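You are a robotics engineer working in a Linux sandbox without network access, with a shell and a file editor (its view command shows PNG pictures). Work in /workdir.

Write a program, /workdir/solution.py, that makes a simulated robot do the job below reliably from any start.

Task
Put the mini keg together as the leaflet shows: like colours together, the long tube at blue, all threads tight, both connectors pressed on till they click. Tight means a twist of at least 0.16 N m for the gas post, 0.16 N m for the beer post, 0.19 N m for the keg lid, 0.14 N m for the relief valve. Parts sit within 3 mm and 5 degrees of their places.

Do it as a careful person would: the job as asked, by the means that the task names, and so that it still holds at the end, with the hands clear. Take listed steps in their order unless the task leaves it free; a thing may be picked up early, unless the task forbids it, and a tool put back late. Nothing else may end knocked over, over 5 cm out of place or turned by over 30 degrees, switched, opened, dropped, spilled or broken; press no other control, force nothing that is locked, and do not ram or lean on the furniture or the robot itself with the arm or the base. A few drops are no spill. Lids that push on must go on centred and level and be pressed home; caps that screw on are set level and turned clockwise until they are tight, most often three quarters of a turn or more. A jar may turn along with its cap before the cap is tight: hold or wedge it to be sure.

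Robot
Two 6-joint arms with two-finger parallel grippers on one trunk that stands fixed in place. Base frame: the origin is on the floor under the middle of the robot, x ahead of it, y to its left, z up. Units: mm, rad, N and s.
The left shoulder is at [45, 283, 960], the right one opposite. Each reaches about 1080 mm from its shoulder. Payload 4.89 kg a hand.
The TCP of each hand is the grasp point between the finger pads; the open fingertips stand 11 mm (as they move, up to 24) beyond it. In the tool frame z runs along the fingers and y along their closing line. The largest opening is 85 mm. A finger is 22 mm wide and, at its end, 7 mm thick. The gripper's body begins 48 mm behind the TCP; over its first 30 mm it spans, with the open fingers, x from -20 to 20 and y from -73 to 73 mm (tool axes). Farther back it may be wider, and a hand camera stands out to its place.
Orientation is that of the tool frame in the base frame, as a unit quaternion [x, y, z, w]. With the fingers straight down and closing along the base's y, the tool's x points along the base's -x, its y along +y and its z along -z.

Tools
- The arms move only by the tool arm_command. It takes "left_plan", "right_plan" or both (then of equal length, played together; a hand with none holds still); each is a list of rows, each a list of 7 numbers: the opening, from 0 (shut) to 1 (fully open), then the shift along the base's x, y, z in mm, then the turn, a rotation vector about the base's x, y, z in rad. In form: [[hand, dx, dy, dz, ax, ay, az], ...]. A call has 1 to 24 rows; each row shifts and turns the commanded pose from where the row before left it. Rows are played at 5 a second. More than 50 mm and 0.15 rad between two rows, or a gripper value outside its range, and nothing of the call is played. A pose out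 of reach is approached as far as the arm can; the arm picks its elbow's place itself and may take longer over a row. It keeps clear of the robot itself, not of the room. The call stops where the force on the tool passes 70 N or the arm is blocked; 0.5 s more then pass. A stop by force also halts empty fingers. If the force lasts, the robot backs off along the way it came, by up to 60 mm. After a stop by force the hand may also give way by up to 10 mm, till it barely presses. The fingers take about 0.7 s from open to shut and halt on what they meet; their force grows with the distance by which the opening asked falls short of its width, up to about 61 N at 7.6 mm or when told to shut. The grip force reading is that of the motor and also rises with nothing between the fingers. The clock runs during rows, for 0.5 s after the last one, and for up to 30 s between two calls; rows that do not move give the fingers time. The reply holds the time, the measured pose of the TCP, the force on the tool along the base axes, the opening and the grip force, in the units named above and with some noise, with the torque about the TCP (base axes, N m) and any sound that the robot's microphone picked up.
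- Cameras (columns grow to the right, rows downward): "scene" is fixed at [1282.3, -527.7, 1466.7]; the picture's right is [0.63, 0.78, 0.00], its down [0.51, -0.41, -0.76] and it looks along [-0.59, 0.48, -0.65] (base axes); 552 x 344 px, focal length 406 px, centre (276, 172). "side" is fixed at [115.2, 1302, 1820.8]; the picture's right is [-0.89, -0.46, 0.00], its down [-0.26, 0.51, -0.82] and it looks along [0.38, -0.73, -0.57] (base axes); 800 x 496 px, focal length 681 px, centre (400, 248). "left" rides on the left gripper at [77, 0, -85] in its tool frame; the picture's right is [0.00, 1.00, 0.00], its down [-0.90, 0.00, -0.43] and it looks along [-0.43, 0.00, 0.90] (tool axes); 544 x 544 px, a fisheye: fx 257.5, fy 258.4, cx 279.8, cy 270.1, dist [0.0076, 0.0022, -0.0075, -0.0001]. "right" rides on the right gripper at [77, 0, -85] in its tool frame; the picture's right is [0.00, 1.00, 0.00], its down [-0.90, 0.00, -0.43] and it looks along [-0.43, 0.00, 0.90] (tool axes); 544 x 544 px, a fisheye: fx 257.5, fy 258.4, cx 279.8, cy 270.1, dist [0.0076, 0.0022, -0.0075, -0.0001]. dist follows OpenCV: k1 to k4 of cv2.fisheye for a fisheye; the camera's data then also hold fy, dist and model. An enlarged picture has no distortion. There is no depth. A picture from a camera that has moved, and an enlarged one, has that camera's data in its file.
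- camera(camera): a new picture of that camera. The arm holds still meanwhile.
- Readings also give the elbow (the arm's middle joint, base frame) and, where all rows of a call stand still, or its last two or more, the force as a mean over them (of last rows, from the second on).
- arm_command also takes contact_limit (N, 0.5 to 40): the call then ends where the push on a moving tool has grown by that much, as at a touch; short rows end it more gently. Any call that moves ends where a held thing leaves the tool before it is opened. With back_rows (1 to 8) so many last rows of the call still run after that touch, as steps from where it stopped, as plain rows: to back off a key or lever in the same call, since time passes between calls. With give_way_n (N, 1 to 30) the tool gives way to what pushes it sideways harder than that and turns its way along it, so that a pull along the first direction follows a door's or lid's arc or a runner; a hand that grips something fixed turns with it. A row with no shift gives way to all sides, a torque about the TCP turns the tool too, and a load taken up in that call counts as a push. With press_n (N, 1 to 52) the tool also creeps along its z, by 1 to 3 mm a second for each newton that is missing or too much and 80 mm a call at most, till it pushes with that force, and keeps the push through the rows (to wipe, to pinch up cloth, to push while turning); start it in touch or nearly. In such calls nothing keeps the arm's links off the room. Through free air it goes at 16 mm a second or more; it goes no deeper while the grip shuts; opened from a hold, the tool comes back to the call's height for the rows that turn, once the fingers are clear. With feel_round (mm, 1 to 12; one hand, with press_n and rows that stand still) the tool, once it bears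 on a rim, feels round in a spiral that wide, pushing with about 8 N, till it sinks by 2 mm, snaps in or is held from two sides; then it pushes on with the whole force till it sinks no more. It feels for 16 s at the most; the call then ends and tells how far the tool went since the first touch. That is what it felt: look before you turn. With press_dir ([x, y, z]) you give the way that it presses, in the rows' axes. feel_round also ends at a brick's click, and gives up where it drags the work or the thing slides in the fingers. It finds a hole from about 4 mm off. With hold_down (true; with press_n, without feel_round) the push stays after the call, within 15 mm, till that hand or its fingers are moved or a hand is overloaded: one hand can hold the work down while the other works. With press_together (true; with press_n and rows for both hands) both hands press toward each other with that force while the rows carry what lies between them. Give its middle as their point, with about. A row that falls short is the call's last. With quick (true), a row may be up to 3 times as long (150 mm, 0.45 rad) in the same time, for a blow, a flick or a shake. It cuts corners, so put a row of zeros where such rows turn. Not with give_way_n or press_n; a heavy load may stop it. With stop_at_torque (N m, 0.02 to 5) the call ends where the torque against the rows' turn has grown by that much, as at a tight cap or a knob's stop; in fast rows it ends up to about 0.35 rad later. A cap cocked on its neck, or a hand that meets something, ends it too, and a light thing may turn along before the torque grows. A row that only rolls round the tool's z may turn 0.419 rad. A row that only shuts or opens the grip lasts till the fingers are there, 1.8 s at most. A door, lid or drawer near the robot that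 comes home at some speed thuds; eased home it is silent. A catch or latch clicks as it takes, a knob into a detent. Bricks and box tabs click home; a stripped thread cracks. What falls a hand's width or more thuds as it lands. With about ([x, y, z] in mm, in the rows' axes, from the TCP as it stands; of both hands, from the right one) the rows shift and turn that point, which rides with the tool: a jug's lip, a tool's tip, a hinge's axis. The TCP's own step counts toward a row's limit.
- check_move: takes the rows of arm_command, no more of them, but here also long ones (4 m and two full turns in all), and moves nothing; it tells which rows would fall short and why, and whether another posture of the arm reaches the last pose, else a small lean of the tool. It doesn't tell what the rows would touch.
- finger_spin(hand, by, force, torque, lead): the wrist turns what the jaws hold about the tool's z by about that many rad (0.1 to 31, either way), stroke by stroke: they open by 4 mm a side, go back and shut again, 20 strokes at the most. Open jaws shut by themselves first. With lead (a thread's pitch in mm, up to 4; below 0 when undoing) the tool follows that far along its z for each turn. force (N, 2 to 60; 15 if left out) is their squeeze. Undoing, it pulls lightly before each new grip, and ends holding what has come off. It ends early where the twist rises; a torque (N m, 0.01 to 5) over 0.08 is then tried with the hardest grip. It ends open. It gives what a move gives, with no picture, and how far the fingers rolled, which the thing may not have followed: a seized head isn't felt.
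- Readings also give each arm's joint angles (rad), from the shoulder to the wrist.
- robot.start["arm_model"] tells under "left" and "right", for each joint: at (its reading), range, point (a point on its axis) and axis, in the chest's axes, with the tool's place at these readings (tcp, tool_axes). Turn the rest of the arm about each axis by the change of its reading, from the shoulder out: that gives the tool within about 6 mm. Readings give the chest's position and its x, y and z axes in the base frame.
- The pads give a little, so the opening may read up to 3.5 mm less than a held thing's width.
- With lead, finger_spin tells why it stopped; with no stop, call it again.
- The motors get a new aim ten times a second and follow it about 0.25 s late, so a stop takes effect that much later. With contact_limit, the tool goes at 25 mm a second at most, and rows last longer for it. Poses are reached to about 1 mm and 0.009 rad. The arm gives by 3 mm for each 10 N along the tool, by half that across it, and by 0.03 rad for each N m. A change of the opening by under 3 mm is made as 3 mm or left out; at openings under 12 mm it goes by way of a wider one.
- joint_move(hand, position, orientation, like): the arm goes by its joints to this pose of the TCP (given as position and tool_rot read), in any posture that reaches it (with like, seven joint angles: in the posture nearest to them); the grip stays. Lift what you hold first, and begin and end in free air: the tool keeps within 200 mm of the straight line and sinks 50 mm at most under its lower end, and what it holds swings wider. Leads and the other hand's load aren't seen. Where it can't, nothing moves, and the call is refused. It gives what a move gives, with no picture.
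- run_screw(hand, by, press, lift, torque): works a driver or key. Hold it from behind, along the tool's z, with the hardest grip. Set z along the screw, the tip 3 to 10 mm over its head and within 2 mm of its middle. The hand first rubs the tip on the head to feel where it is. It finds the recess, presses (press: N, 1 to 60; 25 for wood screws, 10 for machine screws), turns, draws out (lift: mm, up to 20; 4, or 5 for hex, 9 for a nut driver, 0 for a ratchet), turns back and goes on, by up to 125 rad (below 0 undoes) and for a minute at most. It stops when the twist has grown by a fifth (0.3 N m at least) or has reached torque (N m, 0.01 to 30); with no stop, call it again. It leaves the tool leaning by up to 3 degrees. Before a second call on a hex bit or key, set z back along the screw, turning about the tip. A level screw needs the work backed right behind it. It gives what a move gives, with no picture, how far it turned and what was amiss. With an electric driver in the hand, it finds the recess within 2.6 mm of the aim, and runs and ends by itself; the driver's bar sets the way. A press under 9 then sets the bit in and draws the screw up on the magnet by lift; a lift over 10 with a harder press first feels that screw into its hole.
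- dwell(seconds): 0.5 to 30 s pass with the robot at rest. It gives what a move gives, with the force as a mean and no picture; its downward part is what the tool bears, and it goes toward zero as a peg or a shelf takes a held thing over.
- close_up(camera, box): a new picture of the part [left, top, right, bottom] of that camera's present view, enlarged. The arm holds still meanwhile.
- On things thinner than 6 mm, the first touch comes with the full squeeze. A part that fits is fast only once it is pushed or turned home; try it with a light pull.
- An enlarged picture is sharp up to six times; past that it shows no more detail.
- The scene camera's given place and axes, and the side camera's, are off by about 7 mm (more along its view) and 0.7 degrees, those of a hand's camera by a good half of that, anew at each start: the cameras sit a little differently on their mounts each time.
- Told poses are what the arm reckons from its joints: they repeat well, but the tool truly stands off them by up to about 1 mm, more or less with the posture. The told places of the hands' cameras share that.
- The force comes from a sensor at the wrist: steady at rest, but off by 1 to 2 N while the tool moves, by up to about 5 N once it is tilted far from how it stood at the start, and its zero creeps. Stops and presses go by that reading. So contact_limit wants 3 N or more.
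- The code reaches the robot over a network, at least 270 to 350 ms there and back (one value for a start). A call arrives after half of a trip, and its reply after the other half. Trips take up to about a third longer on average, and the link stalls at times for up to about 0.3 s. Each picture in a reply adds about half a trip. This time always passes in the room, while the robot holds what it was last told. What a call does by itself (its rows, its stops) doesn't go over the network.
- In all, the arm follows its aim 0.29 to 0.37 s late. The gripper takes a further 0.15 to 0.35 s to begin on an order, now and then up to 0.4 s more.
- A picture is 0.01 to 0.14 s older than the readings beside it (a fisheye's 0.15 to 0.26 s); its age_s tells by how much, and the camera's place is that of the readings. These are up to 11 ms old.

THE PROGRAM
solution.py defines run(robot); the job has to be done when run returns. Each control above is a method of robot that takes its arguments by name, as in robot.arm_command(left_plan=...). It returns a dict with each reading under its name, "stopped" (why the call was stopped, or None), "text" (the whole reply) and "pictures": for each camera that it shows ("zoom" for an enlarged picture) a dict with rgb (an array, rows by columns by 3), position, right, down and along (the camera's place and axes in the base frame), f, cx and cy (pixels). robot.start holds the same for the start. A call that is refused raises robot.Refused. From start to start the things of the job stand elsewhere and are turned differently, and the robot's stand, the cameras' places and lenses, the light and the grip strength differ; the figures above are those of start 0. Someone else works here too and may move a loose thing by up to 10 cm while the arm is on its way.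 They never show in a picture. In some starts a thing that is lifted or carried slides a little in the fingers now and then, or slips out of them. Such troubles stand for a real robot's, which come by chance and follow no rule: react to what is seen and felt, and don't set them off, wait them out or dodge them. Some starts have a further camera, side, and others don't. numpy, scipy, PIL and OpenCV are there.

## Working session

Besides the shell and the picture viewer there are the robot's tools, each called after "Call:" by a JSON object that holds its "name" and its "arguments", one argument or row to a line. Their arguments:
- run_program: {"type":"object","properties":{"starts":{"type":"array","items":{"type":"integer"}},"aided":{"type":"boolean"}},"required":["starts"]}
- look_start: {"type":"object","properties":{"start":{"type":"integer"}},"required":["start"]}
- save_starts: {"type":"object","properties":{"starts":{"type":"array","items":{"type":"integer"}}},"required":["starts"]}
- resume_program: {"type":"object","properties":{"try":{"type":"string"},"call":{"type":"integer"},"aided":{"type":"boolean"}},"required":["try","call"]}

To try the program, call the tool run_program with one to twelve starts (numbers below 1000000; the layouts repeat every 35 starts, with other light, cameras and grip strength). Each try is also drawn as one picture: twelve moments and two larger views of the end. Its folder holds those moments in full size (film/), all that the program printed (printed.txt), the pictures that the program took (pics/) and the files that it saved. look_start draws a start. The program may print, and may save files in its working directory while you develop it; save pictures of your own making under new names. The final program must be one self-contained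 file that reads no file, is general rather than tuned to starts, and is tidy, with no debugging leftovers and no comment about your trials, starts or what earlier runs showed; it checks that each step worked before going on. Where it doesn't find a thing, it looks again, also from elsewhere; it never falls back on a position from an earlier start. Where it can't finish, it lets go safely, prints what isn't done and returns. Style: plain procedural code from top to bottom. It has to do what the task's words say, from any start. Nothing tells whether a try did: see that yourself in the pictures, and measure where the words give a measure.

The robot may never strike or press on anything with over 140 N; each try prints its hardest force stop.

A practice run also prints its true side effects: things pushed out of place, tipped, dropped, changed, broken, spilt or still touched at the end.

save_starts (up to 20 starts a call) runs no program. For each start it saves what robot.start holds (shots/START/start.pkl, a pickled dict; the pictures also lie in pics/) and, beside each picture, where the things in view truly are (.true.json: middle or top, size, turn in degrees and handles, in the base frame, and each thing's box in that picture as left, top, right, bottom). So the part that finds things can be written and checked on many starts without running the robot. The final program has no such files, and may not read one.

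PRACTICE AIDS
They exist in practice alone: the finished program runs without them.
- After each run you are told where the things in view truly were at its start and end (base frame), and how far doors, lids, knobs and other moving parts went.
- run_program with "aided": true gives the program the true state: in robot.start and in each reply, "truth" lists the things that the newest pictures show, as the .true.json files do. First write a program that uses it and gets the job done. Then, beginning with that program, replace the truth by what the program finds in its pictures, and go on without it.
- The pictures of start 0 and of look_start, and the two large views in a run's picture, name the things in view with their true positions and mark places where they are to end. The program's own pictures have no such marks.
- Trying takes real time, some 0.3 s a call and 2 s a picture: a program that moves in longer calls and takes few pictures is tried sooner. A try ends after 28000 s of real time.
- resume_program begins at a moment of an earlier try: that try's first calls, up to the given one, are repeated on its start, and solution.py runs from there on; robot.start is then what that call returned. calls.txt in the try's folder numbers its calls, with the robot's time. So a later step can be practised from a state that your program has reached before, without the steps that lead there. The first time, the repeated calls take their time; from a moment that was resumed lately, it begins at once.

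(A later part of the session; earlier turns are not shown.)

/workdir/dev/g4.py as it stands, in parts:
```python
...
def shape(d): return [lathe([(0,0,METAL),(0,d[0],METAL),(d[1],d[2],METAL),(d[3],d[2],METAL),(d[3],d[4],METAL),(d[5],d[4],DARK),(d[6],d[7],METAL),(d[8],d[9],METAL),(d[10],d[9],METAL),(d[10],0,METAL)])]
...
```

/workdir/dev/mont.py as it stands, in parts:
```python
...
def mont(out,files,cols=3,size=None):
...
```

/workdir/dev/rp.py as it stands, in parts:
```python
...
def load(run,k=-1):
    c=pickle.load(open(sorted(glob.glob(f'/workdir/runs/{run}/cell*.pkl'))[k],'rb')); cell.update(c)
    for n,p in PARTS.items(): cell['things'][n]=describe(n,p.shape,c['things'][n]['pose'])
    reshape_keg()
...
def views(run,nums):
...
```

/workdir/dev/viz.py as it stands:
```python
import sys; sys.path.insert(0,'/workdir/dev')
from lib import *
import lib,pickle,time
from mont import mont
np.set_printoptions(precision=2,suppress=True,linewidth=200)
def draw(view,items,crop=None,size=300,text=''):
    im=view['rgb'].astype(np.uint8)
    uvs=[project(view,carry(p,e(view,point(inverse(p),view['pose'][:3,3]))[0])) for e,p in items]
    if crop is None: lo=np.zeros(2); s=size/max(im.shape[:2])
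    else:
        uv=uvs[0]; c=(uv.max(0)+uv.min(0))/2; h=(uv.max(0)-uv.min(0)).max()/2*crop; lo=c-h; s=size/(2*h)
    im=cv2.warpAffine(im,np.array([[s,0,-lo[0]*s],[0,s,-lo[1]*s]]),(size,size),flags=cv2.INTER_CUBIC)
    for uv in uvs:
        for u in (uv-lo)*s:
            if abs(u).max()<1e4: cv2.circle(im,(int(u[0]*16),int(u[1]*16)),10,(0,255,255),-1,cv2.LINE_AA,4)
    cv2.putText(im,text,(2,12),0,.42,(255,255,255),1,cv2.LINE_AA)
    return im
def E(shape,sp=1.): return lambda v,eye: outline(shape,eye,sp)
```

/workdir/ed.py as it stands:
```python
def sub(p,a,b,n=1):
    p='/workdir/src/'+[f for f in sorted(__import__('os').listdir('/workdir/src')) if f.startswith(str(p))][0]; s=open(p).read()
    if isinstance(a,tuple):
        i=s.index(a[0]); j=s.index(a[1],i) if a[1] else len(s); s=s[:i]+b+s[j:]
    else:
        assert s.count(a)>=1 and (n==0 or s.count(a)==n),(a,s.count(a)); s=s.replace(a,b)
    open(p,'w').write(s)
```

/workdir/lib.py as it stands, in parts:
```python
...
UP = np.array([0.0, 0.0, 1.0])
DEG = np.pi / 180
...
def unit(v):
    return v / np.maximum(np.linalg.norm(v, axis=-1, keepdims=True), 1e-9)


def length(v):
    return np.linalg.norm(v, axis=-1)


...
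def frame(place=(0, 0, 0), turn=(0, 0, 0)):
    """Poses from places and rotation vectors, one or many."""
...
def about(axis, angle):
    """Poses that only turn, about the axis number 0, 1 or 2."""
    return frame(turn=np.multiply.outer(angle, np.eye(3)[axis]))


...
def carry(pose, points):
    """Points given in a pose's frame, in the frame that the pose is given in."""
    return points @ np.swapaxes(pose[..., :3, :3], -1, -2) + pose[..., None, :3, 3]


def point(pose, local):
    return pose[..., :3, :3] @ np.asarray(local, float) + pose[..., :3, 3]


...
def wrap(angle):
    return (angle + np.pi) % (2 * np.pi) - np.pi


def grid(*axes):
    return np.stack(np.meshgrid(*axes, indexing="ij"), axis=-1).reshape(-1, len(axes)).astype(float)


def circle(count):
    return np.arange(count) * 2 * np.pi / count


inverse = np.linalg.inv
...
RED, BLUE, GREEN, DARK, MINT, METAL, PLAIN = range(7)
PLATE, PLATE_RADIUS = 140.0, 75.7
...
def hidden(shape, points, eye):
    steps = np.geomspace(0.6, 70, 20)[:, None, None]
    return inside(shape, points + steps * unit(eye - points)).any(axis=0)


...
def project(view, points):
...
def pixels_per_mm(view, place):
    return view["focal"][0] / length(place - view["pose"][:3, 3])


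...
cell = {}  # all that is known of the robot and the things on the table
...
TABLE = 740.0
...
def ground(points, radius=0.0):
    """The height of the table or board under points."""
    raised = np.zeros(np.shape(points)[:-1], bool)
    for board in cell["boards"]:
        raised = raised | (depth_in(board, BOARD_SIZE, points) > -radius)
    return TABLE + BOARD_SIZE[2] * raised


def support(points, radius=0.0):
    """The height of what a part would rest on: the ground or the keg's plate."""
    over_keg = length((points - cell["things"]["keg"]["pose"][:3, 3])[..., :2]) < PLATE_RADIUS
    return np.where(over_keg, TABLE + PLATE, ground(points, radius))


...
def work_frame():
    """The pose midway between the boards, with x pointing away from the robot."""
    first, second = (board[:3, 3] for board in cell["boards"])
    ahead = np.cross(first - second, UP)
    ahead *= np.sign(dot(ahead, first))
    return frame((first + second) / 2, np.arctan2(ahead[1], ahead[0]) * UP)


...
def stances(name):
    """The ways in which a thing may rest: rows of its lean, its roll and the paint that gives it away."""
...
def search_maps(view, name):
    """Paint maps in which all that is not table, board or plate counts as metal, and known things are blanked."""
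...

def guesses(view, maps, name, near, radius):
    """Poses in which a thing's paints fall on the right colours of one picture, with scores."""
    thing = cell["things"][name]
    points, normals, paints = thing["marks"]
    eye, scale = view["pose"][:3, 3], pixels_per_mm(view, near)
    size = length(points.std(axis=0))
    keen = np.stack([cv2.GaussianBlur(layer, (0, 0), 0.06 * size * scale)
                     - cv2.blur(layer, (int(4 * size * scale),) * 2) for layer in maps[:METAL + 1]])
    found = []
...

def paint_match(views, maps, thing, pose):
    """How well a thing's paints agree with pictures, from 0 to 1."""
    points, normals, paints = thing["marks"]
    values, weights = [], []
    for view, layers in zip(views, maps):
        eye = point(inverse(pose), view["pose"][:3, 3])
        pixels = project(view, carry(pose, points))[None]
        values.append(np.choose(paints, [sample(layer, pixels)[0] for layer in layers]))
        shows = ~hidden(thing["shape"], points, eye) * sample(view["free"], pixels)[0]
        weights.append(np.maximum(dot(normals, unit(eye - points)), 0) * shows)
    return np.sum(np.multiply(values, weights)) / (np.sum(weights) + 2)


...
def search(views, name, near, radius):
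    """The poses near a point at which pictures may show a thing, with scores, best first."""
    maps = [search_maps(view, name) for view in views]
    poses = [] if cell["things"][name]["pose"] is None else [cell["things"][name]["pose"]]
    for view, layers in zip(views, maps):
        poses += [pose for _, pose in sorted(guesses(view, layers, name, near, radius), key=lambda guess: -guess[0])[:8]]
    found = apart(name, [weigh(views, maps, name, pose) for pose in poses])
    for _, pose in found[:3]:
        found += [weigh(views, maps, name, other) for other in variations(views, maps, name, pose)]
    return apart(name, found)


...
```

```bash
cd /workdir && cat src/6_handle.py src/9_run.py; cat dev/rp.py
```

```text
# ---------------------------------------------------------------- taking and putting down

def standoff(hand, tool, opening):
    """A pose near a grip from which the open hand can go straight in, and to which it can back out."""
    back = -tool[:3, 2]
    ways = unit(np.array([back, UP, back + UP, back * (1, 1, 0.2)]))
    paths = frame(ways[:, None] * np.arange(3, 46, 3)[:, None]) @ tool
    gaps = ball_clearance(hand, paths, hand_balls(opening), obstacles(hand), False)
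    return paths[np.argmax(np.minimum(gaps.min(axis=1), 2.5) + 0.03 * gaps[:, -1] - 5 * (strain(hand, paths[:, -1]) > 1)), -1]


def still_there(hand, name):
    """A last look before the jaws go round a part; one that is mostly hidden counts as there."""
    thing = cell["things"][name]
    target = heart(name, thing["pose"])
    view = snapshot(hand, target, 42)
    others = np.concatenate(known_clouds([name])[1:])
    blot(view["free"], view, others[length(others - view["pose"][:3, 3]) < length(target - view["pose"][:3, 3])], 1.5, 0)
    shown = sample(view["free"], project(view, carry(thing["pose"], thing["cloud"]))[None]).mean()
    spread = np.array([1, 1, 1, 0.01, 0.01, 0.01])
    pose, match = fit([view], shape_edges(thing["shape"], 1), thing["pose"], heart(name, np.eye(4)), spread, (3, 1.5, 0.7))
    print("  still there", name, round(match, 2), round(shown, 2), heart(name, pose) - target)  # DEBUG
    match < 0.2 and keep("there " + name, view, thing["shape"], pose)  # DEBUG
    return match > 0.15 * thing["clarity"] or shown < 0.2


def holds(hand, width):
    return width - 4 < jaw_gap(hand) < width + 2.5


def take(name, hand, tool, grip):
    """Grips a part and lifts it; tells whether the hand then holds it."""
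    thing = cell["things"][name]
    opening = grip["opening"]
    start = standoff(hand, tool, opening)
    set_jaws(hand, opening)
    if not travel(hand, start, rest=2) or not still_there(hand, name):
        return False
    near = shifted(tool, 0.1 * (start[:3, 3] - tool[:3, 3]))
    tips = fingertip(grip["width"]) * UP
    if move(hand, near, speed=5, contact_limit=8) or steer(hand, tips, point(tool, tips)) > 2:
        move(hand, start, speed=15)
        return False
    set_jaws(hand, grip["width"] - 9)
    print("  gripped", name, jaw_gap(hand), cell["reading"][hand + "_wrist_force"], tool_pose(hand)[:3, 3] - tool[:3, 3])  # DEBUG
    if not holds(hand, grip["width"]):
        if jaw_gap(hand) < max(grip["width"] - 7, 2):
            thing["not at"].append(heart(name, thing["pose"]))
        set_jaws(hand, max(opening, jaw_gap(hand) + 6))
        move(hand, start, speed=15)
        return False
    thing.update(grip=squared(inverse(tool_pose(hand)) @ thing["pose"]), width=grip["width"], opening=opening, pose=None)
    cell.update(held=name, holder=hand)
    nudge(hand, 50 * UP, speed=10, rest=2)
    return holds(hand, grip["width"]) and measure_grip(name, [grip_view(hand, name)])


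def squared(grip):
    """A part's pose in the tool frame once the jaws have centred it and lined it up."""
    axis = grip[:3, 2]
    pose = frame(turn=np.cross(axis, unit(axis * (1, 0, 1)))) @ grip
    pose[:3, 3] = grip[:3, 3] * (1, 0, 1)
    return pose


def grip_tilt(grip):
    return np.arctan2(grip[0, 2], -grip[2, 2])


def grip_view(hand, name):
    """A picture of a held part, with the camera's pose in the tool frame."""
    view = snapshot(hand, heart(name, tool_pose(hand) @ cell["things"][name]["grip"]), 40)
    return dict(view, pose=inverse(view["tool"]) @ view["pose"], free=view["beside fingers"])


def fit_in_jaws(views, thing, grip, pinch, freedom):
    """Fits a held part, which can only slide and swing between the pads; gives the match and its pose.

    One camera hardly tells distance, or the lean of so short a thing as a poppet, so these are changed little.
    """
    way = pinch - views[0]["pose"][:3, 3]
    sight = frame(pinch) @ about(1, np.arctan2(way[0], way[2]))
    local = inverse(sight) @ grip

    def edges(_, eye):
        points, tangents, across, paints = outline(thing["shape"], point(inverse(local), eye), 0.7)
        return carry(local, points), tangents @ local[:3, :3].T, across @ local[:3, :3].T, paints

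    skew = 0.4 / max(length(grip[:3, 3] - pinch), 25)
    swing = 0.002 if thing["kind"] == "poppet" or tip_hidden(thing, grip_tilt(grip)) else 0.05 * freedom
    spread = np.array([freedom, 0.4, 0.3 * freedom, skew, swing, skew])
    moved, match = fit(views, edges, sight, np.zeros(3), spread, (2.5, 1.2, 0.6))
    return match, moved @ local


def find_tip(views, shape, grip):
    """Swings a held tube about its flange till its far end lies where the pictures show it, if they do."""
    top = shape[0]["z"].max()
    flange = point(grip, top * UP)
    misses = grid(np.arange(-(top // 5), top // 5, 0.5), (-0.8, -0.4, 0, 0.4, 0.8))
    poses = frame(flange, misses @ [(0, 1, 0), np.cross(grip[:3, 2], (0, 1, 0))] / top) @ frame(-flange) @ grip
    columns = outline(shape, point(inverse(grip), views[0]["pose"][:3, 3]), 0.6)
    end = [column[columns[0][:, 2] < 2.1] for column in columns]
    scores = edge_scores(views, lambda *_: end, poses, 1, 3) - 0.04 * np.minimum(abs(misses) / (3, 1), 1).sum(axis=1)
    best = scores.argmax()
    rival = scores[abs(misses[:, 0] - misses[best, 0]) > 2.5].max()
    print("  tip", misses[best], scores[best].round(2), rival.round(2))  # DEBUG
    return poses[best] if scores[best] > max(rival, 0.06) + 0.05 else grip


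def measure_grip(name, views):
    """Sees how a part sits in the jaws, also after a slide or a swing; tells whether it is there."""
    thing = cell["things"][name]
    known = squared(thing["grip"])
    pinch = point(known, point(inverse(known), (0, 0, fingertip(thing["width"]) - 5)) * UP)
    match, grip = fit_in_jaws(views, thing, known, pinch, 0.7)
    first = match  # DEBUG
    slips = grid((-4, 0, 4), [0], (-4, 0, 4), [0], np.arange(-3, 4) * 0.035 if name == "long tube" else [0], [0])
    others = [fit_in_jaws(views[-1:], thing, trial, pinch, 1.5)
              for trial in frame(pinch + slips[:, :3], slips[:, 3:]) @ frame(-pinch) @ known]
    slipped = max(others, key=lambda found: found[0] - 0.004 * length(found[1][:3, 3] - grip[:3, 3]))
    slipped = fit_in_jaws(views, thing, slipped[1], pinch, 0.7)
    if slipped[0] > (1.2 if name == "long tube" else 1.35) * match:
        match, grip = slipped
        print("  SLIPPED")  # DEBUG
    if thing["kind"] == "tube":
        grip = find_tip(views, thing["shape"], grip)
    print("  in hand", name, round(first, 2), round(slipped[0], 2), grip[:3, 3] - known[:3, 3], turn_between(known, grip) / DEG, (turn_between(known, slipped[1])[1] / DEG).round(1))  # DEBUG
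    [keep("grip " + name, dict(view, known=known), thing["shape"], grip) for view in views]  # DEBUG
    if match < 0.12 * thing["clarity"]:
        return False
    thing["grip"] = grip
    held_truth(name)  # DEBUG
    return True


def held_grip(name):
    thing = cell["things"][name]
    return {"pose": thing["grip"], "width": thing["width"], "opening": thing["opening"], "tilt": grip_tilt(thing["grip"])}


def let_go(hand):
    """Opens the jaws and backs away from what they held."""
    thing = cell["things"][cell["held"]]
    thing["pose"] = tool_pose(hand) @ thing["grip"]
    cell["held"] = None
    if thing["kind"] == "poppet":
        set_jaws(hand, thing["width"] + 3.2)
    set_jaws(hand, thing["opening"])
    move(hand, standoff(hand, tool_pose(hand), jaw_gap(hand)), speed=10)


def put_down(hand, name):
    """Leaves a held part on a board, if it can in such a way that the next grip will suit its seat."""
    thing, grip = cell["things"][name], held_grip(name)
    anyhow = (tool for ease in np.arange(0, 91, 15) * DEG for spot in free_spots(hand, name)
              for _, tool in lay_downs(hand, name, grip, spot, ease)[:2])
    for tool in itertools.chain([staging(hand, name, grip)[1]], anyhow):
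        if tool is not None and travel(hand, shifted(tool, 30 * UP)):
            if not nudge(hand, -26 * UP, speed=4, contact_limit=5):
                nudge(hand, -8 * UP, speed=0.7, contact_limit=3)
            let_go(hand)
            thing["put at"].append(heart(name, thing["pose"]))
        if not cell["held"] or not holds(hand, grip["width"]):
            return
    raise GivingUp(f"there is no place to put the {name} down")


def shove(name):
    """Pushes a part some way along the ground with the shut fingers, to where it has most room; tells whether it could."""
    thing = cell["things"][name]
    cloud, middle = carry(thing["pose"], thing["cloud"]), heart(name, thing["pose"])
    hand = nearest_hand(middle)
    tree, others, shut = obstacles(hand), obstacles(hand, [name]), {"width": 0, "opening": 0}
    yaws, tilts = grid(circle(4), (0, 0.6)).T
    options = []
    for angle, rise in itertools.product(circle(24), (2, 5, 11)):
        way = revolve(angle, 1, 0)
        path = cloud[::4] + np.arange(6, 37, 6)[:, None, None] * way
        spot = middle * (1, 1, 0) + (dot(cloud - middle, way).min() - 18) * way + (cloud[:, 2].min() + rise) * UP
        tools = frame(spot + np.outer(PAD_HALF * tilts, UP)) @ about(2, angle + yaws) @ DOWNWARD @ about(1, tilts) @ frame(-fingertip(0) * UP)
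        tools = tools[hand_gaps(hand, shifted(tools, 40 * way), shut, others)[0] > 1]
        if len(tools) and spot[2] < cloud[:, 2].max() - 3 and np.all(path[..., 2] > support(path) - 3):
            room = min(others.query(path[-1])[0].min(), 40) - 20 * np.any(path[-1, :, 2] < ground(path[-1], 10) - 3)
            price, tool = cheapest(hand, tools, shut, tree, 45)
            options.append((price - 0.2 * room + 0.003 * length(spot - shoulder(hand) + 80 * way), tool, way))
    price, tool, way = min(options, key=lambda option: option[0], default=(np.inf, None, None))
    print("  SHOVE", name, price, way)  # DEBUG
    cell["opening"][hand] = 0
    if price == np.inf or not travel(hand, shifted(tool, 45 * UP), rest=4):
        return False
    if not nudge(hand, -45 * UP, speed=5, contact_limit=6):
        nudge(hand, 40 * way, speed=3, contact_limit=8)
    nudge(hand, 45 * UP - 3 * way)
    return True


def move_keg(shift):
    """Lifts the keg a little, by its neck or by the lid once that is on, and sets it down elsewhere.

    The jaws close along the line through the keg's middle, so that it cannot swing between them.
    """
    keg = cell["things"]["keg"]
    width, tips = (57.8, 7) if inside(keg["shape"], NECK + 18 * UP) else (50, 2.7)
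    grip = {"width": width, "opening": width + 10}
    yaws, tilts = (grid((-15, 0, 15, 165, 180, 195), (-15, 0, 15)) * DEG).T
    tools = (keg["pose"] @ frame(NECK + np.outer(tips + PAD_HALF * abs(tilts), UP)) @ about(2, yaws)
             @ DOWNWARD @ about(1, tilts) @ frame(-fingertip(width) * UP))
    beside_neck = carry(keg["pose"], keg["cloud"][length((keg["cloud"] - NECK)[:, :2]) > width / 2 + 1])
    tree = cKDTree(np.concatenate(known_clouds(["keg"]) + [beside_neck]))
    options = [(cheapest(hand, tool[None], grip, tree, 55)[0] + abs(np.sin(yaw)) + abs(tilt), tool, hand)
               for hand in HANDS for tool, yaw, tilt in zip(tools, yaws, tilts)
               if strain(hand, shifted(tool, shift + 55 * UP)) < 1]
    price, tool, hand = min(options, key=lambda option: option[0], default=(np.inf, None, None))
    print("  move keg", shift, price, hand)  # DEBUG
    if price == np.inf:
        return
    set_jaws(hand, grip["opening"])
    if not travel(hand, shifted(tool, 55 * UP), rest=2):
        return
    tool = inverse(keg["pose"]) @ tool
    if sight_keg(hand, NECK, keg["shape"]) and not nudge(hand, -51 * UP, speed=5, contact_limit=6):
        steer(hand, np.zeros(3), (keg["pose"] @ tool)[:3, 3])
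        set_jaws(hand, width - 9)
        if holds(hand, width):
            start = tool_pose(hand)[:3, 3]
            nudge(hand, 9 * UP, speed=3, rest=2)
            nudge(hand, shift, speed=5, contact_limit=10)
            nudge(hand, (start - tool_pose(hand)[:3, 3] - 1.5) * UP, speed=2, contact_limit=12)
            keg["pose"] = shifted(keg["pose"], (tool_pose(hand)[:3, 3] - start) * (1, 1, 0))
    back_off(hand)
    find_keg_again()
    tell(cell["robot"], "keg")  # DEBUG


def back_off(hand):
    set_jaws(hand, jaw_gap(hand) + 10)
    nudge(hand, 55 * UP, speed=10)


def keg_strain(shifts):
    """For shifts of the keg, how hard its farthest port would be to reach from straight above."""
    over_ports = carry(cell["things"]["keg"]["pose"], np.array([GAS_PORT + 112 * UP, BEER_PORT + 112 * UP, NECK + 90 * UP]))
    tools = frame(over_ports + shifts[:, None]) @ DOWNWARD
    return np.min([strain(hand, tools) for hand in HANDS], axis=0).max(axis=1)


def draw_keg_near():
    """Moves the keg, no farther than needed, to where all its ports can be reached from above."""
    for _ in range(3):
        if keg_strain(np.zeros((1, 3))) < 0.9:
            return
        centre = cell["things"]["keg"]["pose"][:3, 3]
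        shifts = grid(*[np.arange(-200, 201, 5)] * 2, [0])
        others = np.concatenate(known_clouds(["keg"]) + [carry(board, board_edges(None, UP)[0]) for board in cell["boards"]])
        room = cKDTree(others[:, :2]).query(centre[:2] + np.multiply.outer((0.4, 0.7, 1), shifts[:, :2]))[0].min(axis=0) - 87
        prices = length(shifts) + 2 * np.maximum(60 - room, 0) + 1000 * (np.maximum(keg_strain(shifts) - 0.7, 0) + (room < 8))
        move_keg(shifts[prices.argmin()])


# ---------------------------------------------------------------- the job

STEPS = (("short tube", "long tube"), ("gas poppet", "beer poppet"), ("gas post", "beer post"),
         ("lid",), ("valve",), ("gas connector",), ("beer connector",))


def neighbours(name, spot, reach):
    """The other loose parts that were last seen within reach of a spot, nearest first."""
    gaps = {other: length(carry(thing["pose"], thing["cloud"]) - spot).min() for other, thing in cell["things"].items()
            if other not in (name, "keg") and thing["pose"] is not None}
    return [other for other in sorted(gaps, key=gaps.get) if gaps[other] < reach]


def check_neighbours(name, spot):
    for other in neighbours(name, spot, 180):
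        find_again(other, cell["things"][other]["pose"])


def locate(name):
    """Makes sure of where a loose part lies."""
    thing = cell["things"][name]
    spot = thing.get("lost at", work_frame()[:3, 3]) if thing["pose"] is None else heart(name, thing["pose"])
    found = find_near(name, spot) if thing["pose"] is None else find_again(name, thing["pose"])
    if not found:
        find_keg_again()
        check_neighbours(name, spot)
        thing["not at"].clear()
        found = find_near(name, spot + (25, 25, 0))
    if not found:
        raise GivingUp(f"the {name} cannot be found")


def note_lost(name, pose):
    """Notes where to look for a part that has fallen from a pose; it may have dropped back to where it came from."""
    thing, spot = cell["things"][name], heart(name, pose)
    back = length((spot - heart(name, thing["last seen"]))[:2]) < 20
    thing.update({"pose": thing["last seen"] if back else None, "lost at": np.append(spot[:2], support(spot))})


def set_aside(name):
    """Puts the held part down; tells whether it has rather left the hand over its seat."""
    thing, hand = cell["things"][name], cell["holder"]
    if holds(hand, thing["width"]):
        put_down(hand, name)
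    if cell["held"]:
        print("  DROPPED")  # DEBUG
        cell["held"], thing["pose"] = None, tool_pose(hand) @ thing["grip"]
        if length((thing["pose"] - seat_pose(name, 0))[:2, 3]) < 30:
            return True
        note_lost(name, thing["pose"])
    return False


def make_room(name):
    """Frees a part that no hand can grip: takes away a part that lies against it, or else pushes it into the open."""
    for other in neighbours(name, heart(name, cell["things"][name]["pose"]), 45):
        plan = find_again(other, cell["things"][other]["pose"]) and plan_pick(other, 10)
        print("  MAKE ROOM", other, bool(plan))  # DEBUG
        if plan:
            take(other, *plan[:3])
            if cell["held"]:
                set_aside(other)
            return
    if not shove(name):
        raise GivingUp(f"the {name} lies where no hand can grip it")


def deliver(name):
    """One attempt to bring a part from where it lies onto its seat; tells whether to look for it there.

    A post that did not go on is first put down again, as it may have upset its poppet.
    """
    thing = cell["things"][name]
    print(name, cell["robot"].n, cell["reading"]["time_s"])  # DEBUG
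    tries = 2 if thing["kind"] != "post" else 0 if thing["askew"] else 1
    if not thing["askew"]:
        locate(name)
    plan = plan_pick(name, 10) or plan_pick(name, 4)
    if plan is None:
        make_room(name)
        return thing["askew"]
    hand, tool, grip, suits = plan
    print("  plan", hand, round(grip["tilt"] / DEG), grip["width"], round(grip["price"], 1), suits)  # DEBUG
    taken = take(name, hand, tool, grip)
    if not taken:
        print("  TAKE FAILED")  # DEBUG
        thing["failed"].append((hand, grip["tilt"]))
    if not cell["held"]:
        check_neighbours(name, heart(name, thing["pose"]))
        return thing["askew"]
    thing["askew"] = False
    for _ in range(tries if taken and suits else 0):
        if holds(hand, thing["width"]) and set_on_seat(hand, name):
            let_go(hand)
            return True
        print("  SET FAILED")  # DEBUG
    return set_aside(name)


def reshape_keg():
    shape = keg_shape()
    for name, (height, yaw) in cell["fitted"].items():
        on_keg = frame(PARTS[name].port + height * UP, yaw * UP)
        shape += [dict(body, pose=on_keg @ body["pose"]) for body in PARTS[name].shape]
    cell["things"]["keg"] = describe("keg", shape, cell["things"]["keg"]["pose"])


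def attach(name, height, yaw):
    """Counts a part on its seat as a piece of the keg."""
    cell["fitted"][name] = height, yaw
    cell["things"][name]["pose"] = None
    reshape_keg()


def detach(name):
    """Counts a part on its seat as a thing of its own; gives its height and its yaw."""
    height, yaw = cell["fitted"].pop(name)
    cell["things"][name]["pose"] = seat_pose(name, height) @ about(2, yaw)
    reshape_keg()
    return height, yaw


def check_seat(name, lowest, leans=()):
    """Looks for a part on its seat, down to some height; gives its height, its offset, its lean and its yaw, or None."""
    port, last = PARTS[name].port, inverse(seat_pose(name, 0)) @ cell["things"][name]["pose"]
    heights = np.arange(lowest, max(last[2, 3], lowest + 3) + 1, 3)
    trials = [frame(port + (lowest + 4) * UP, revolve(circle(8), angle, 0)) for angle in leans] + [frame(port + np.outer(heights, UP))]
    pose = see_on_seat(name, np.concatenate(trials) @ about(2, turn_between(np.eye(4), last)[2]), frame(port + lowest * UP))
    if pose is None:
        return None
    return pose[2, 3] - PLATE, length((heart(name, pose) - port)[:2]), lean(pose), turn_between(np.eye(4), pose)[2]


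def rests_squarely(name):
    """Tells whether a part rests squarely on its seat, and notes how it is."""
    thing, part = cell["things"][name], PARTS[name]
    seen = check_seat(name, part.loose, () if thing["kind"] == "tube" else (10 * DEG, 22 * DEG))
    if not seen:
        print("  NOT SEEN", name)  # DEBUG
        thing["askew"] = False
        note_lost(name, seat_pose(name, 0))
        return False
    height, offset, tilt, yaw = seen
    thing["askew"] = height > part.safe or offset > 3.5 or tilt > 9 * DEG
    thing["askew"] and print("  ASKEW", name)  # DEBUG
    if not thing["askew"]:
        attach(name, part.loose if abs(height - part.loose) < 1.8 else height, yaw)
    return not thing["askew"]


def bring(name):
    """Brings a part onto its seat; before a post goes on, sees that its poppet still stands."""
    thing, poppet = cell["things"][name], name.replace("post", "poppet")
    for _ in range(12):
        if not thing["askew"]:
            draw_keg_near()
            if thing["kind"] == "post":
                detach(poppet)
                if not rests_squarely(poppet):
                    bring(poppet)
        if deliver(name) and rests_squarely(name):
            save_cell(cell["robot"])  # DEBUG
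            return
    raise GivingUp(f"the {name} could not be set on its seat")


def fasten(name):
    """Screws, presses or pushes a part home, and sees that it is there."""
    kind, part = cell["things"][name]["kind"], PARTS[name]
    height, yaw = detach(name)
    fast, tilt = kind in ("tube", "poppet"), 0
    for attempt in itertools.count():
        if fast and height < part.home + 1.8 and tilt < 4 * DEG:
            break
        if attempt == 5:
            raise GivingUp(f"the {name} could not be brought home")
        if kind in THREADS:
            fast = screw_down(name, loose=height > part.home + 1.8)
        elif kind == "connector":
            fast = press_on(name, yaw) or fast
        else:
            push_home(name)
        seen = check_seat(name, part.home) or check_seat(name, part.home)
        if not seen:
            raise GivingUp(f"the {name} is no longer seen on its seat")
        height, _, tilt, yaw = seen
    attach(name, part.home, 0)


def straighten_connectors():
    """Looks at the connectors, which swivel easily, and turns them till both are seen to point as in the leaflet."""
    straight = 0
    for name in ("gas connector", "beer connector") * 4:
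        detach(name)
        seen = check_seat(name, PARTS[name].home)
        straight += 1
        if seen and abs(seen[3]) > 2.5 * DEG:
            press_on(name, seen[3], forces=())
            straight = 0
        attach(name, PARTS[name].home, 0)
        if straight == 2:
            return


def assemble(remaining):
    """Fits the parts in the leaflet's order, striking each off the list once it is home."""
    for hand in HANDS:
        calibrate(hand)
    if not find_everything():
        raise GivingUp("the keg and the boards cannot be found")
    save_cell(cell["robot"])  # DEBUG
    keg_place = cell["things"]["keg"]["pose"][:3, 3].copy()
    for step in STEPS:
        for name in step:
            bring(name)
        for name in step:
            fasten(name)
            remaining.remove(name)
            print("DONE", name)  # DEBUG
        save_cell(cell["robot"])  # DEBUG
    for _ in range(3):
        way_back = (keg_place - cell["things"]["keg"]["pose"][:3, 3]) * (1, 1, 0)
        if length(way_back) > 40:
            move_keg(way_back - 12 * unit(way_back))
    straighten_connectors()


def clear_hands():
    """Puts down what is still held and takes both hands away."""
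    if cell["held"]:
        try:
            put_down(cell["holder"], cell["held"])
        except GivingUp:
            nudge(cell["holder"], -400 * UP, speed=5, contact_limit=4)
            let_go(cell["holder"])
    cell["held"] = None
    for hand in HANDS:
        park(hand)


def run(robot):
    set_up(robot)
    remaining = list(PARTS)
    try:
        assemble(remaining)
        print("The keg is put together.")
    except (GivingUp, robot.Refused) as trouble:
        print(f"Stopped: {trouble}. Not done: {', '.join(remaining) or 'putting the keg back'}.")
    clear_hands()
# offline replay: load(run[,cellno]) ; views(run,[pic numbers]) ; shown(run,P,lo,hi) -> numbers
from viz import *
import json,glob,os,re
def load(run,k=-1):
    c=pickle.load(open(sorted(glob.glob(f'/workdir/runs/{run}/cell*.pkl'))[k],'rb')); cell.update(c)
    for n,p in PARTS.items(): cell['things'][n]=describe(n,p.shape,c['things'][n]['pose'])
    reshape_keg()
def index(run):
    fs=sorted(int(os.path.basename(f).split('_')[0]) for f in glob.glob(f'/workdir/runs/{run}/pics/*zoom.png')); w={'l':85,'r':85}; L=[]
    for l in open(f'/workdir/runs/{run}/calls.log'):
        m=re.search(r' ([lr]) x\d+ .* w([\d.]+)',l)
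        if m: w[m[1]]=float(m[2])
        m=re.search(r'^(\d+) close {camera: (\w+)',l)
        if m: L.append((m[2],w[m[2][0]],int(m[1])))
    return dict(zip(fs,L))
def views(run,nums):
    I=index(run); V=[]
    for n in nums:
        hand,w,_=I[n]; j=json.load(open(f'/workdir/runs/{run}/pics/{n:03d}_zoom.json')); j['rgb']=cv2.imread(f'/workdir/runs/{run}/pics/{n:03d}_zoom.png')[...,::-1]
        T=camera_pose(j); T[:3,:3]=Rotation.from_matrix(T[:3,:3]).as_matrix(); T=T@inverse(CAMERA_MOUNT)
        cell['reading']={hand+'_position':T[:3,3],hand+'_tool_rot':Rotation.from_matrix(T[:3,:3]).as_quat(),hand+'_gripper_width':w}
        class R: close_up=staticmethod(lambda **k:{'pictures':{'zoom':j}})
        cell['robot']=R; V.append(dict(snapshot(hand,T[:3,3],50),n=n))
    return V
def shown(run,P,lo=0,hi=9999):
    out=[]
    for n in index(run):
        j=json.load(open(f'/workdir/runs/{run}/pics/{n:03d}_zoom.json')); q=point(inverse(camera_pose(j)),P); u=q[:2]/q[2]*j['f']+(j['cx'],j['cy'])
        if lo<=n<=hi and q[2]>0 and (u>20).all() and (u<520).all(): out.append((n,int(272*length(q)/j['f'])))
    return out
def show(V,n,P,size=300,cols=5):
    if os.path.exists('/workdir/pics/m.png'): os.remove('/workdir/pics/m.png')
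    mont('/workdir/pics/m.png',[draw(v,[(E(cell['things'][n]['shape'],2),p) for p in P],None,size,str(v['n'])) for v in V],cols)
```

```bash
cd /workdir && cat ed.py build.sh; cat dev/viz.py | head -40; cat exp/stress.py; ls runs | tail -15
```

```text
def sub(p,a,b,n=1):
    p='/workdir/src/'+[f for f in sorted(__import__('os').listdir('/workdir/src')) if f.startswith(str(p))][0]; s=open(p).read()
    if isinstance(a,tuple):
        i=s.index(a[0]); j=s.index(a[1],i) if a[1] else len(s); s=s[:i]+b+s[j:]
    else:
        assert s.count(a)>=1 and (n==0 or s.count(a)==n),(a,s.count(a)); s=s.replace(a,b)
    open(p,'w').write(s)
#!/bin/bash
cd /workdir; cat src/[0-9]_*.py > lib.py; cp lib.py dev/lib.py
if [ -n "$1" ]; then cat lib.py "$@" > solution.py; else cp lib.py solution.py; fi
python3 -c "import ast;ast.parse(open('solution.py').read())"
import sys; sys.path.insert(0,'/workdir/dev')
from lib import *
import lib,pickle,time
from mont import mont
np.set_printoptions(precision=2,suppress=True,linewidth=200)
def draw(view,items,crop=None,size=300,text=''):
    im=view['rgb'].astype(np.uint8)
    uvs=[project(view,carry(p,e(view,point(inverse(p),view['pose'][:3,3]))[0])) for e,p in items]
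    if crop is None: lo=np.zeros(2); s=size/max(im.shape[:2])
    else:
        uv=uvs[0]; c=(uv.max(0)+uv.min(0))/2; h=(uv.max(0)-uv.min(0)).max()/2*crop; lo=c-h; s=size/(2*h)
    im=cv2.warpAffine(im,np.array([[s,0,-lo[0]*s],[0,s,-lo[1]*s]]),(size,size),flags=cv2.INTER_CUBIC)
    for uv in uvs:
        for u in (uv-lo)*s:
            if abs(u).max()<1e4: cv2.circle(im,(int(u[0]*16),int(u[1]*16)),10,(0,255,255),-1,cv2.LINE_AA,4)
    cv2.putText(im,text,(2,12),0,.42,(255,255,255),1,cv2.LINE_AA)
    return im
def E(shape,sp=1.): return lambda v,eye: outline(shape,eye,sp)

# deliberate drops, to test the recovery
import random
real_play=play; PLAN={}
def play(hand,steps,**o):
    if not PLAN:
        R=random.Random(str(cell['robot'].start['left_position'])+str(cell['lens']['left']['rgb'][200:203,200].tolist()))
        for n in PARTS: PLAN[n]=R.choice([R.randint(2,8),R.randint(9,24),R.randint(15,36)]) if R.random()<{'long tube':.75,'lid':.6}.get(n,.12 if 'post' in n else .35) else None
        print('STRESS',PLAN)
    n=cell['held']; steps=list(steps)
    if n and PLAN[n] is not None and np.any(steps):
        if o: PLAN[n]=None
        elif PLAN[n]<=len(steps):
            real_play(hand,steps[:PLAN[n]]); PLAN[n]=None; w=cell['opening'][hand]
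            print('  FORCED DROPPED',n,tool_pose(hand)[:3,3].round())
            set_jaws(hand,jaw_gap(hand)+16); set_jaws(hand,w); cell['aim'][hand]=tool_pose(hand)
            return 'the held thing left the tool'
        else: PLAN[n]-=len(steps)
    return real_play(hand,steps,**o)
032_start63
032_start64
032_start67
033_start70
033_start71
033_start73
033_start74
033_start75
033_start76
033_start79
033_start83
033_start84
033_start86
033_start88
033_start93
```

```bash
cd /workdir && python3 - <<'EOF'
from ed import sub
sub(4,('def guesses(','def paint_match('),'''def paint_scores(view, keen, thing, poses):
    """For each pose, how well a thing's paints fall on the right colours of one picture."""
    points, normals, paints = thing["marks"]
    eyes = unit(point(inverse(poses), view["pose"][:3, 3]))
    facing = np.maximum(eyes @ normals.T, 0)
    pixels = np.clip(project(view, carry(poses, points)) + 0.5, 0, np.array(keen.shape[:0:-1]) - 1).astype(int)
    return (keen[paints, pixels[..., 1], pixels[..., 0]] * facing).sum(axis=-1) / facing.sum(axis=-1)


def slide_into_place(view, keen, thing, pose):
    """Slides and turns a lying tube over the ground till it covers its likeness in a picture."""
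    half = thing["shape"][0]["z"].max() / 2
    steps = grid(np.linspace(-0.4, 0.4, 7) * half, np.linspace(-4, 4, 5), [0], np.linspace(-5, 5, 5) / half)
    for scale in (1, 1, 1, 0.5, 0.25):
        middle = frame(point(pose, half * UP), np.arctan2(pose[1, 2], pose[0, 2]) * UP)
        trials = middle @ frame(scale * steps[:, :3]) @ about(2, scale * steps[:, 3]) @ inverse(middle) @ pose
        pose = trials[paint_scores(view, keen, thing, trials).argmax()]
    return pose


def guesses(view, maps, name, near, radius):
    """The likeliest poses of a thing, by the colours of one picture."""
    thing = cell["things"][name]
    points, normals, paints = thing["marks"]
    eye, scale = view["pose"][:3, 3], pixels_per_mm(view, near)
    size = length(points.std(axis=0))
    keen = np.stack([cv2.GaussianBlur(layer, (0, 0), 0.06 * size * scale)
                     - cv2.blur(layer, (int(4 * size * scale),) * 2) for layer in maps[:METAL + 1]])
    found = []
    for tilt, roll, key in stances(name):
        stance = about(1, tilt * DEG) @ about(2, roll * DEG)
        telling = points[(paints == key) & (normals @ stance[2, :3] > -0.1) & ~hidden(thing["shape"], points, 1e4 * stance[2, :3])]
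        anchor, extent = telling.mean(axis=0), length((telling @ stance[:2, :3].T).std(axis=0))
        turns = circle(1 if tilt % 180 == 0 and len(thing["shape"]) == 1 else 36)
        poses = about(2, turns) @ stance @ frame(-anchor)
        height = -carry(poses[0], thing["cloud"])[:, 2].min()
        blobs = ndimage.uniform_filter(ndimage.uniform_filter(keen[key], extent * scale), extent * scale)
        rows, columns = np.nonzero((blobs == ndimage.maximum_filter(blobs, 1.5 * extent * scale)) & (blobs > 0.05))
        for peak in np.argsort(-blobs[rows, columns])[:10]:
            ray = view["pose"][:3, :3] @ np.append(((columns[peak], rows[peak]) - view["centre"]) / view["focal"], 1)
            high, low = eye + np.outer(TABLE + np.array([PLATE, 5]) + height - eye[2], ray / ray[2])
            level = TABLE + PLATE if name != "keg" and support(high) == TABLE + PLATE else ground(low)
            spot = eye + ray * (level + height - eye[2]) / ray[2]
            if length((spot - near)[:2]) > radius or abs(point(inverse(work_frame()), spot)[1]) > 560:
                continue
            shifts = grid(*[np.linspace(-0.3, 0.3, 5) * extent] * 2, [0])
            trials = frame(spot + shifts)[:, None] @ poses
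            scores = paint_scores(view, keen, thing, trials)
            for _ in range(min(len(turns), 2)):
                shift, turn = np.unravel_index(scores.argmax(), scores.shape)
                found.append((scores[shift, turn], trials[shift, turn]))
                scores[:, abs(wrap(turns - turns[turn])) < 1.2] = -1
    return [slide_into_place(view, keen, thing, pose) if thing["kind"] == "tube" and abs(pose[2, 2]) < 0.9 else pose
            for _, pose in sorted(found, key=lambda guess: -guess[0])[:8]]


''')
sub(4,'''        poses += [pose for _, pose in sorted(guesses(view, layers, name, near, radius), key=lambda guess: -guess[0])[:8]]''','''        poses += guesses(view, layers, name, near, radius)''')
EOF
./build.sh exp/common.py; cat > dev/t1.py <<'EOF'
from rp import *
n='long tube'; ims=[]
for run,pairs,P in (('033_start76',[(205,208),(214,216),(249,251)],[738,-256,754]),('033_start84',[(162,164),(166,168),(170,173)],[882,-239,753]),('033_start73',[(178,180),(182,185),(187,189)],[831,-113,745])):
    load(run); P=np.array(P,float); th=cell['things'][n]; th['pose']=None
    for pr in pairs:
        V=views(run,pr); t=time.time()
        F=search(V,n,P,200)
        print(run,pr,round(time.time()-t,1),[(round(s,2),point(p,70*UP)-P,p[:3,2]) for s,p in F[:3]])
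        M=search_maps(V[0],n)
        ims.append(draw(V[0],[(E(th['shape'],2),F[0][1])] if F else [],None,300,str(pr)))
        ims.append(cv2.resize(np.repeat((M[METAL]*255).astype(np.uint8)[...,None],3,2),(300,300)))
if os.path.exists('/workdir/pics/m.png'): os.remove('/workdir/pics/m.png')
mont('/workdir/pics/m.png',ims,6)
EOF
cd dev; export OMP_NUM_THREADS=1 OPENBLAS_NUM_THREADS=1; python3 t1.py
```

```text
033_start76 (205, 208) 1.0 [(np.float64(0.17), array([-0.36,  0.59,  1.19]), array([-0.99,  0.09,  0.08])), (np.float64(0.05), array([-154.71,   47.82,   58.12]), array([-0., -0., -1.])), (np.float64(0.04), array([-151.33,   78.57,   -7.26]), array([ 0.06, -1.  ,  0.01]))]
033_start76 (214, 216) 1.0 [(np.float64(0.2), array([-1.14,  2.07,  2.91]), array([-0.99,  0.11,  0.08])), (np.float64(0.06), array([18.77,  0.92, 66.81]), array([0.  , 0.01, 1.  ])), (np.float64(0.03), array([136.31, -85.67,   5.16]), array([-0.98,  0.19,  0.04]))]
033_start76 (249, 251) 1.1 [(np.float64(0.07), array([-10.42,   1.04,  -1.67]), array([ 0.99, -0.14,  0.04])), (np.float64(0.02), array([   1.4 , -151.52,    2.72]), array([-0.42,  0.91,  0.05])), (np.float64(0.01), array([-63.04,  28.6 ,  65.54]), array([ 0.,  0., -1.]))]
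033_start84 (162, 164) 0.7 [(np.float64(0.21), array([ 0.58,  0.31, -0.16]), array([ 0.13,  0.99, -0.  ])), (np.float64(0.02), array([ -6.56, -35.69,  67.17]), array([-0., -0., -1.])), (np.float64(0.02), array([-11.95,   7.5 ,  65.63]), array([-0.,  0., -1.]))]
033_start84 (166, 168) 1.3 [(np.float64(0.09), array([-1.16,  1.89,  2.36]), array([-0.17, -0.98,  0.02])), (np.float64(0.05), array([-28.72, -48.39,   4.52]), array([-0.48, -0.88,  0.07])), (np.float64(0.02), array([-69.75,  10.25,  68.98]), array([ 0.  , -0.01,  1.  ]))]
033_start84 (170, 173) 1.1 [(np.float64(0.07), array([ -0.45, -10.15,   1.15]), array([ 0.14,  0.99, -0.03])), (np.float64(0.04), array([107.98, -13.24,  -8.14]), array([-0.18, -0.98,  0.01])), (np.float64(0.03), array([ -3.21, -23.73,  67.97]), array([-0., -0., -1.]))]
033_start73 (178, 180) 0.8 [(np.float64(0.11), array([2.19, 3.76, 1.92]), array([-0.78, -0.62,  0.06])), (np.float64(0.01), array([-156.35,   12.49,   64.32]), array([ 0., -0.,  1.])), (np.float64(0.01), array([-154.49,  -19.59,   65.48]), array([0., 0., 1.]))]
033_start73 (182, 185) 1.4 [(np.float64(0.28), array([-0.76,  1.07, -1.73]), array([-0.77, -0.63,  0.02])), (np.float64(0.1), array([-28.42, -23.01,   1.76]), array([0.78, 0.63, 0.02])), (np.float64(0.06), array([43.05, 37.34, -3.07]), array([ 0.77,  0.64, -0.02]))]
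033_start73 (187, 189) 0.9 [(np.float64(0.2), array([-1.72,  1.14, -2.05]), array([-0.77, -0.63,  0.01])), (np.float64(0.01), array([-42.02,  -7.09,  63.53]), array([-0.,  0.,  1.])), (np.float64(0.01), array([-22.47,  -4.39,  67.13]), array([ 0., -0., -1.]))]
```

View /workdir/pics/m.png

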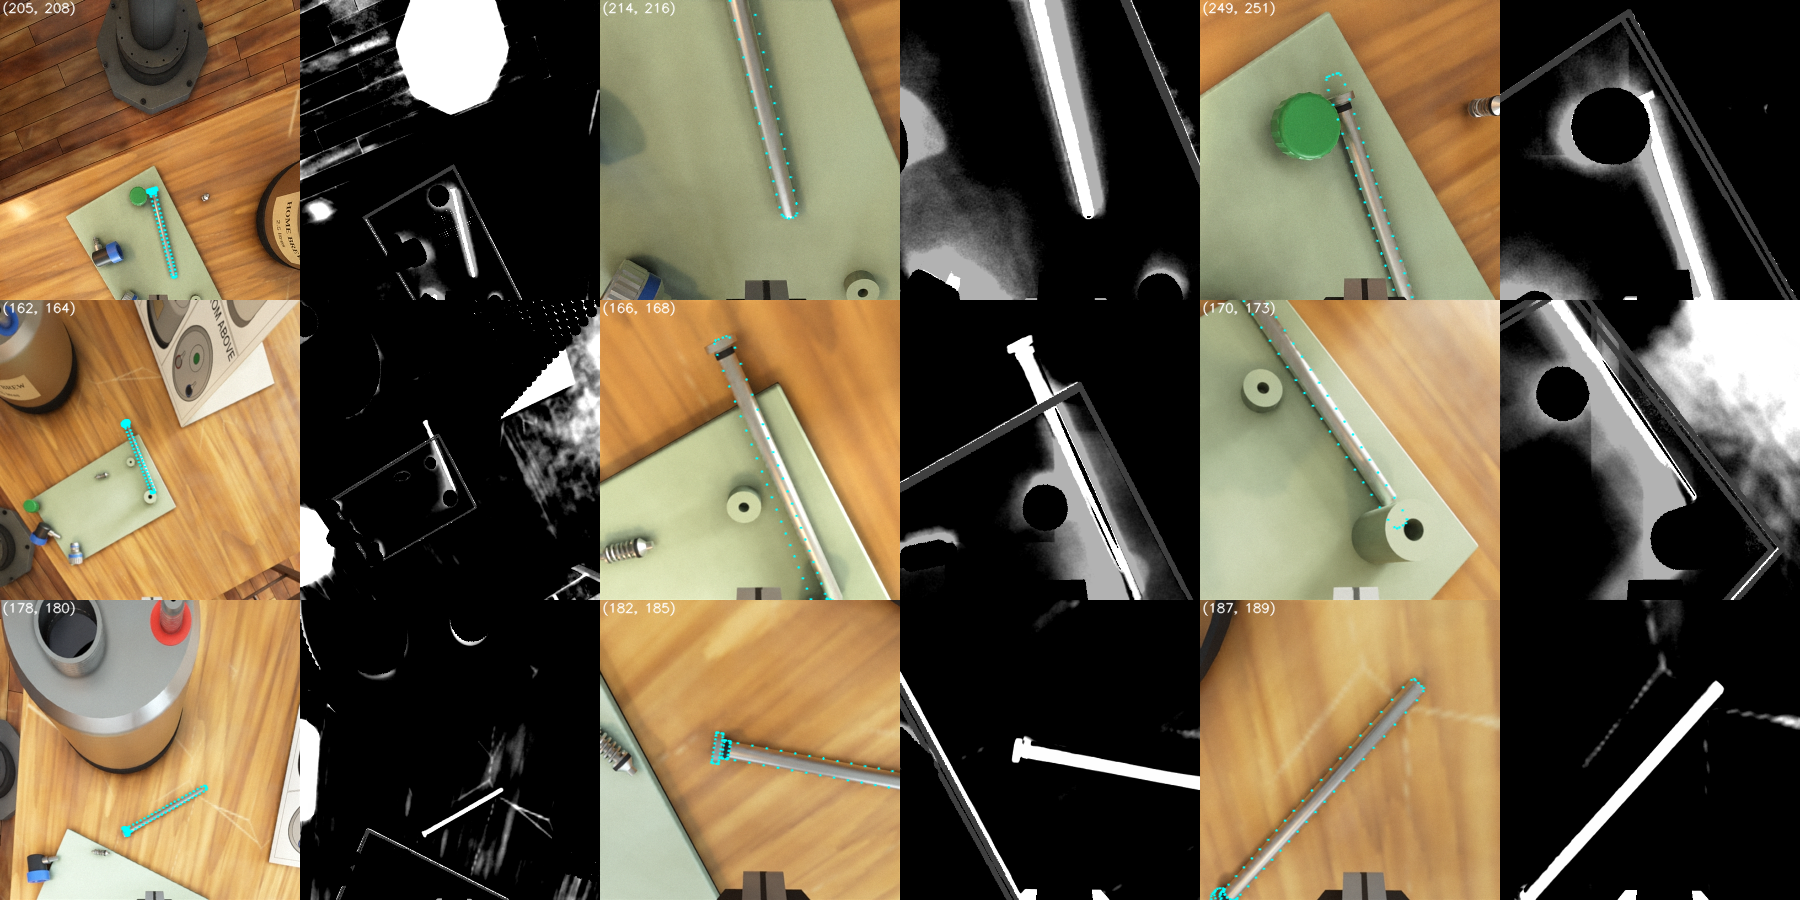

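```bash
cd /workdir && grep -n "def variations" -A16 src/4_find.py
```

```text
265:def variations(views, maps, name, pose):
266-    """Other poses to try for a thing that seems to lie at one."""
267-    thing = cell["things"][name]
268-    if name.endswith("connector"):
269-        return [best_roll(views, maps, thing["shape"], pose)]
270-    if name == "lid":
271-        return frame(pose[:3, 3] + revolve(circle(6), 9, 0))
272-    if thing["kind"] not in ("poppet", "tube") or abs(pose[2, 2]) > 0.9:
273-        return []
274-    middle = thing["cloud"].mean(axis=0)
275-    centre = point(pose, middle)
276-    level = frame((*centre[:2], support(centre) + 5), np.arctan2(pose[1, 2], pose[0, 2]) * UP)
277-    changes = grid((-5, 0, 5), (-0.2, 0.2, np.pi - 0.2, np.pi + 0.2))
278-    return level @ frame(np.outer(changes[:, 0], (1, 0, 0))) @ about(2, changes[:, 1]) @ about(1, np.pi / 2) @ frame(-middle)
279-
280-
281-def apart(name, found):
```

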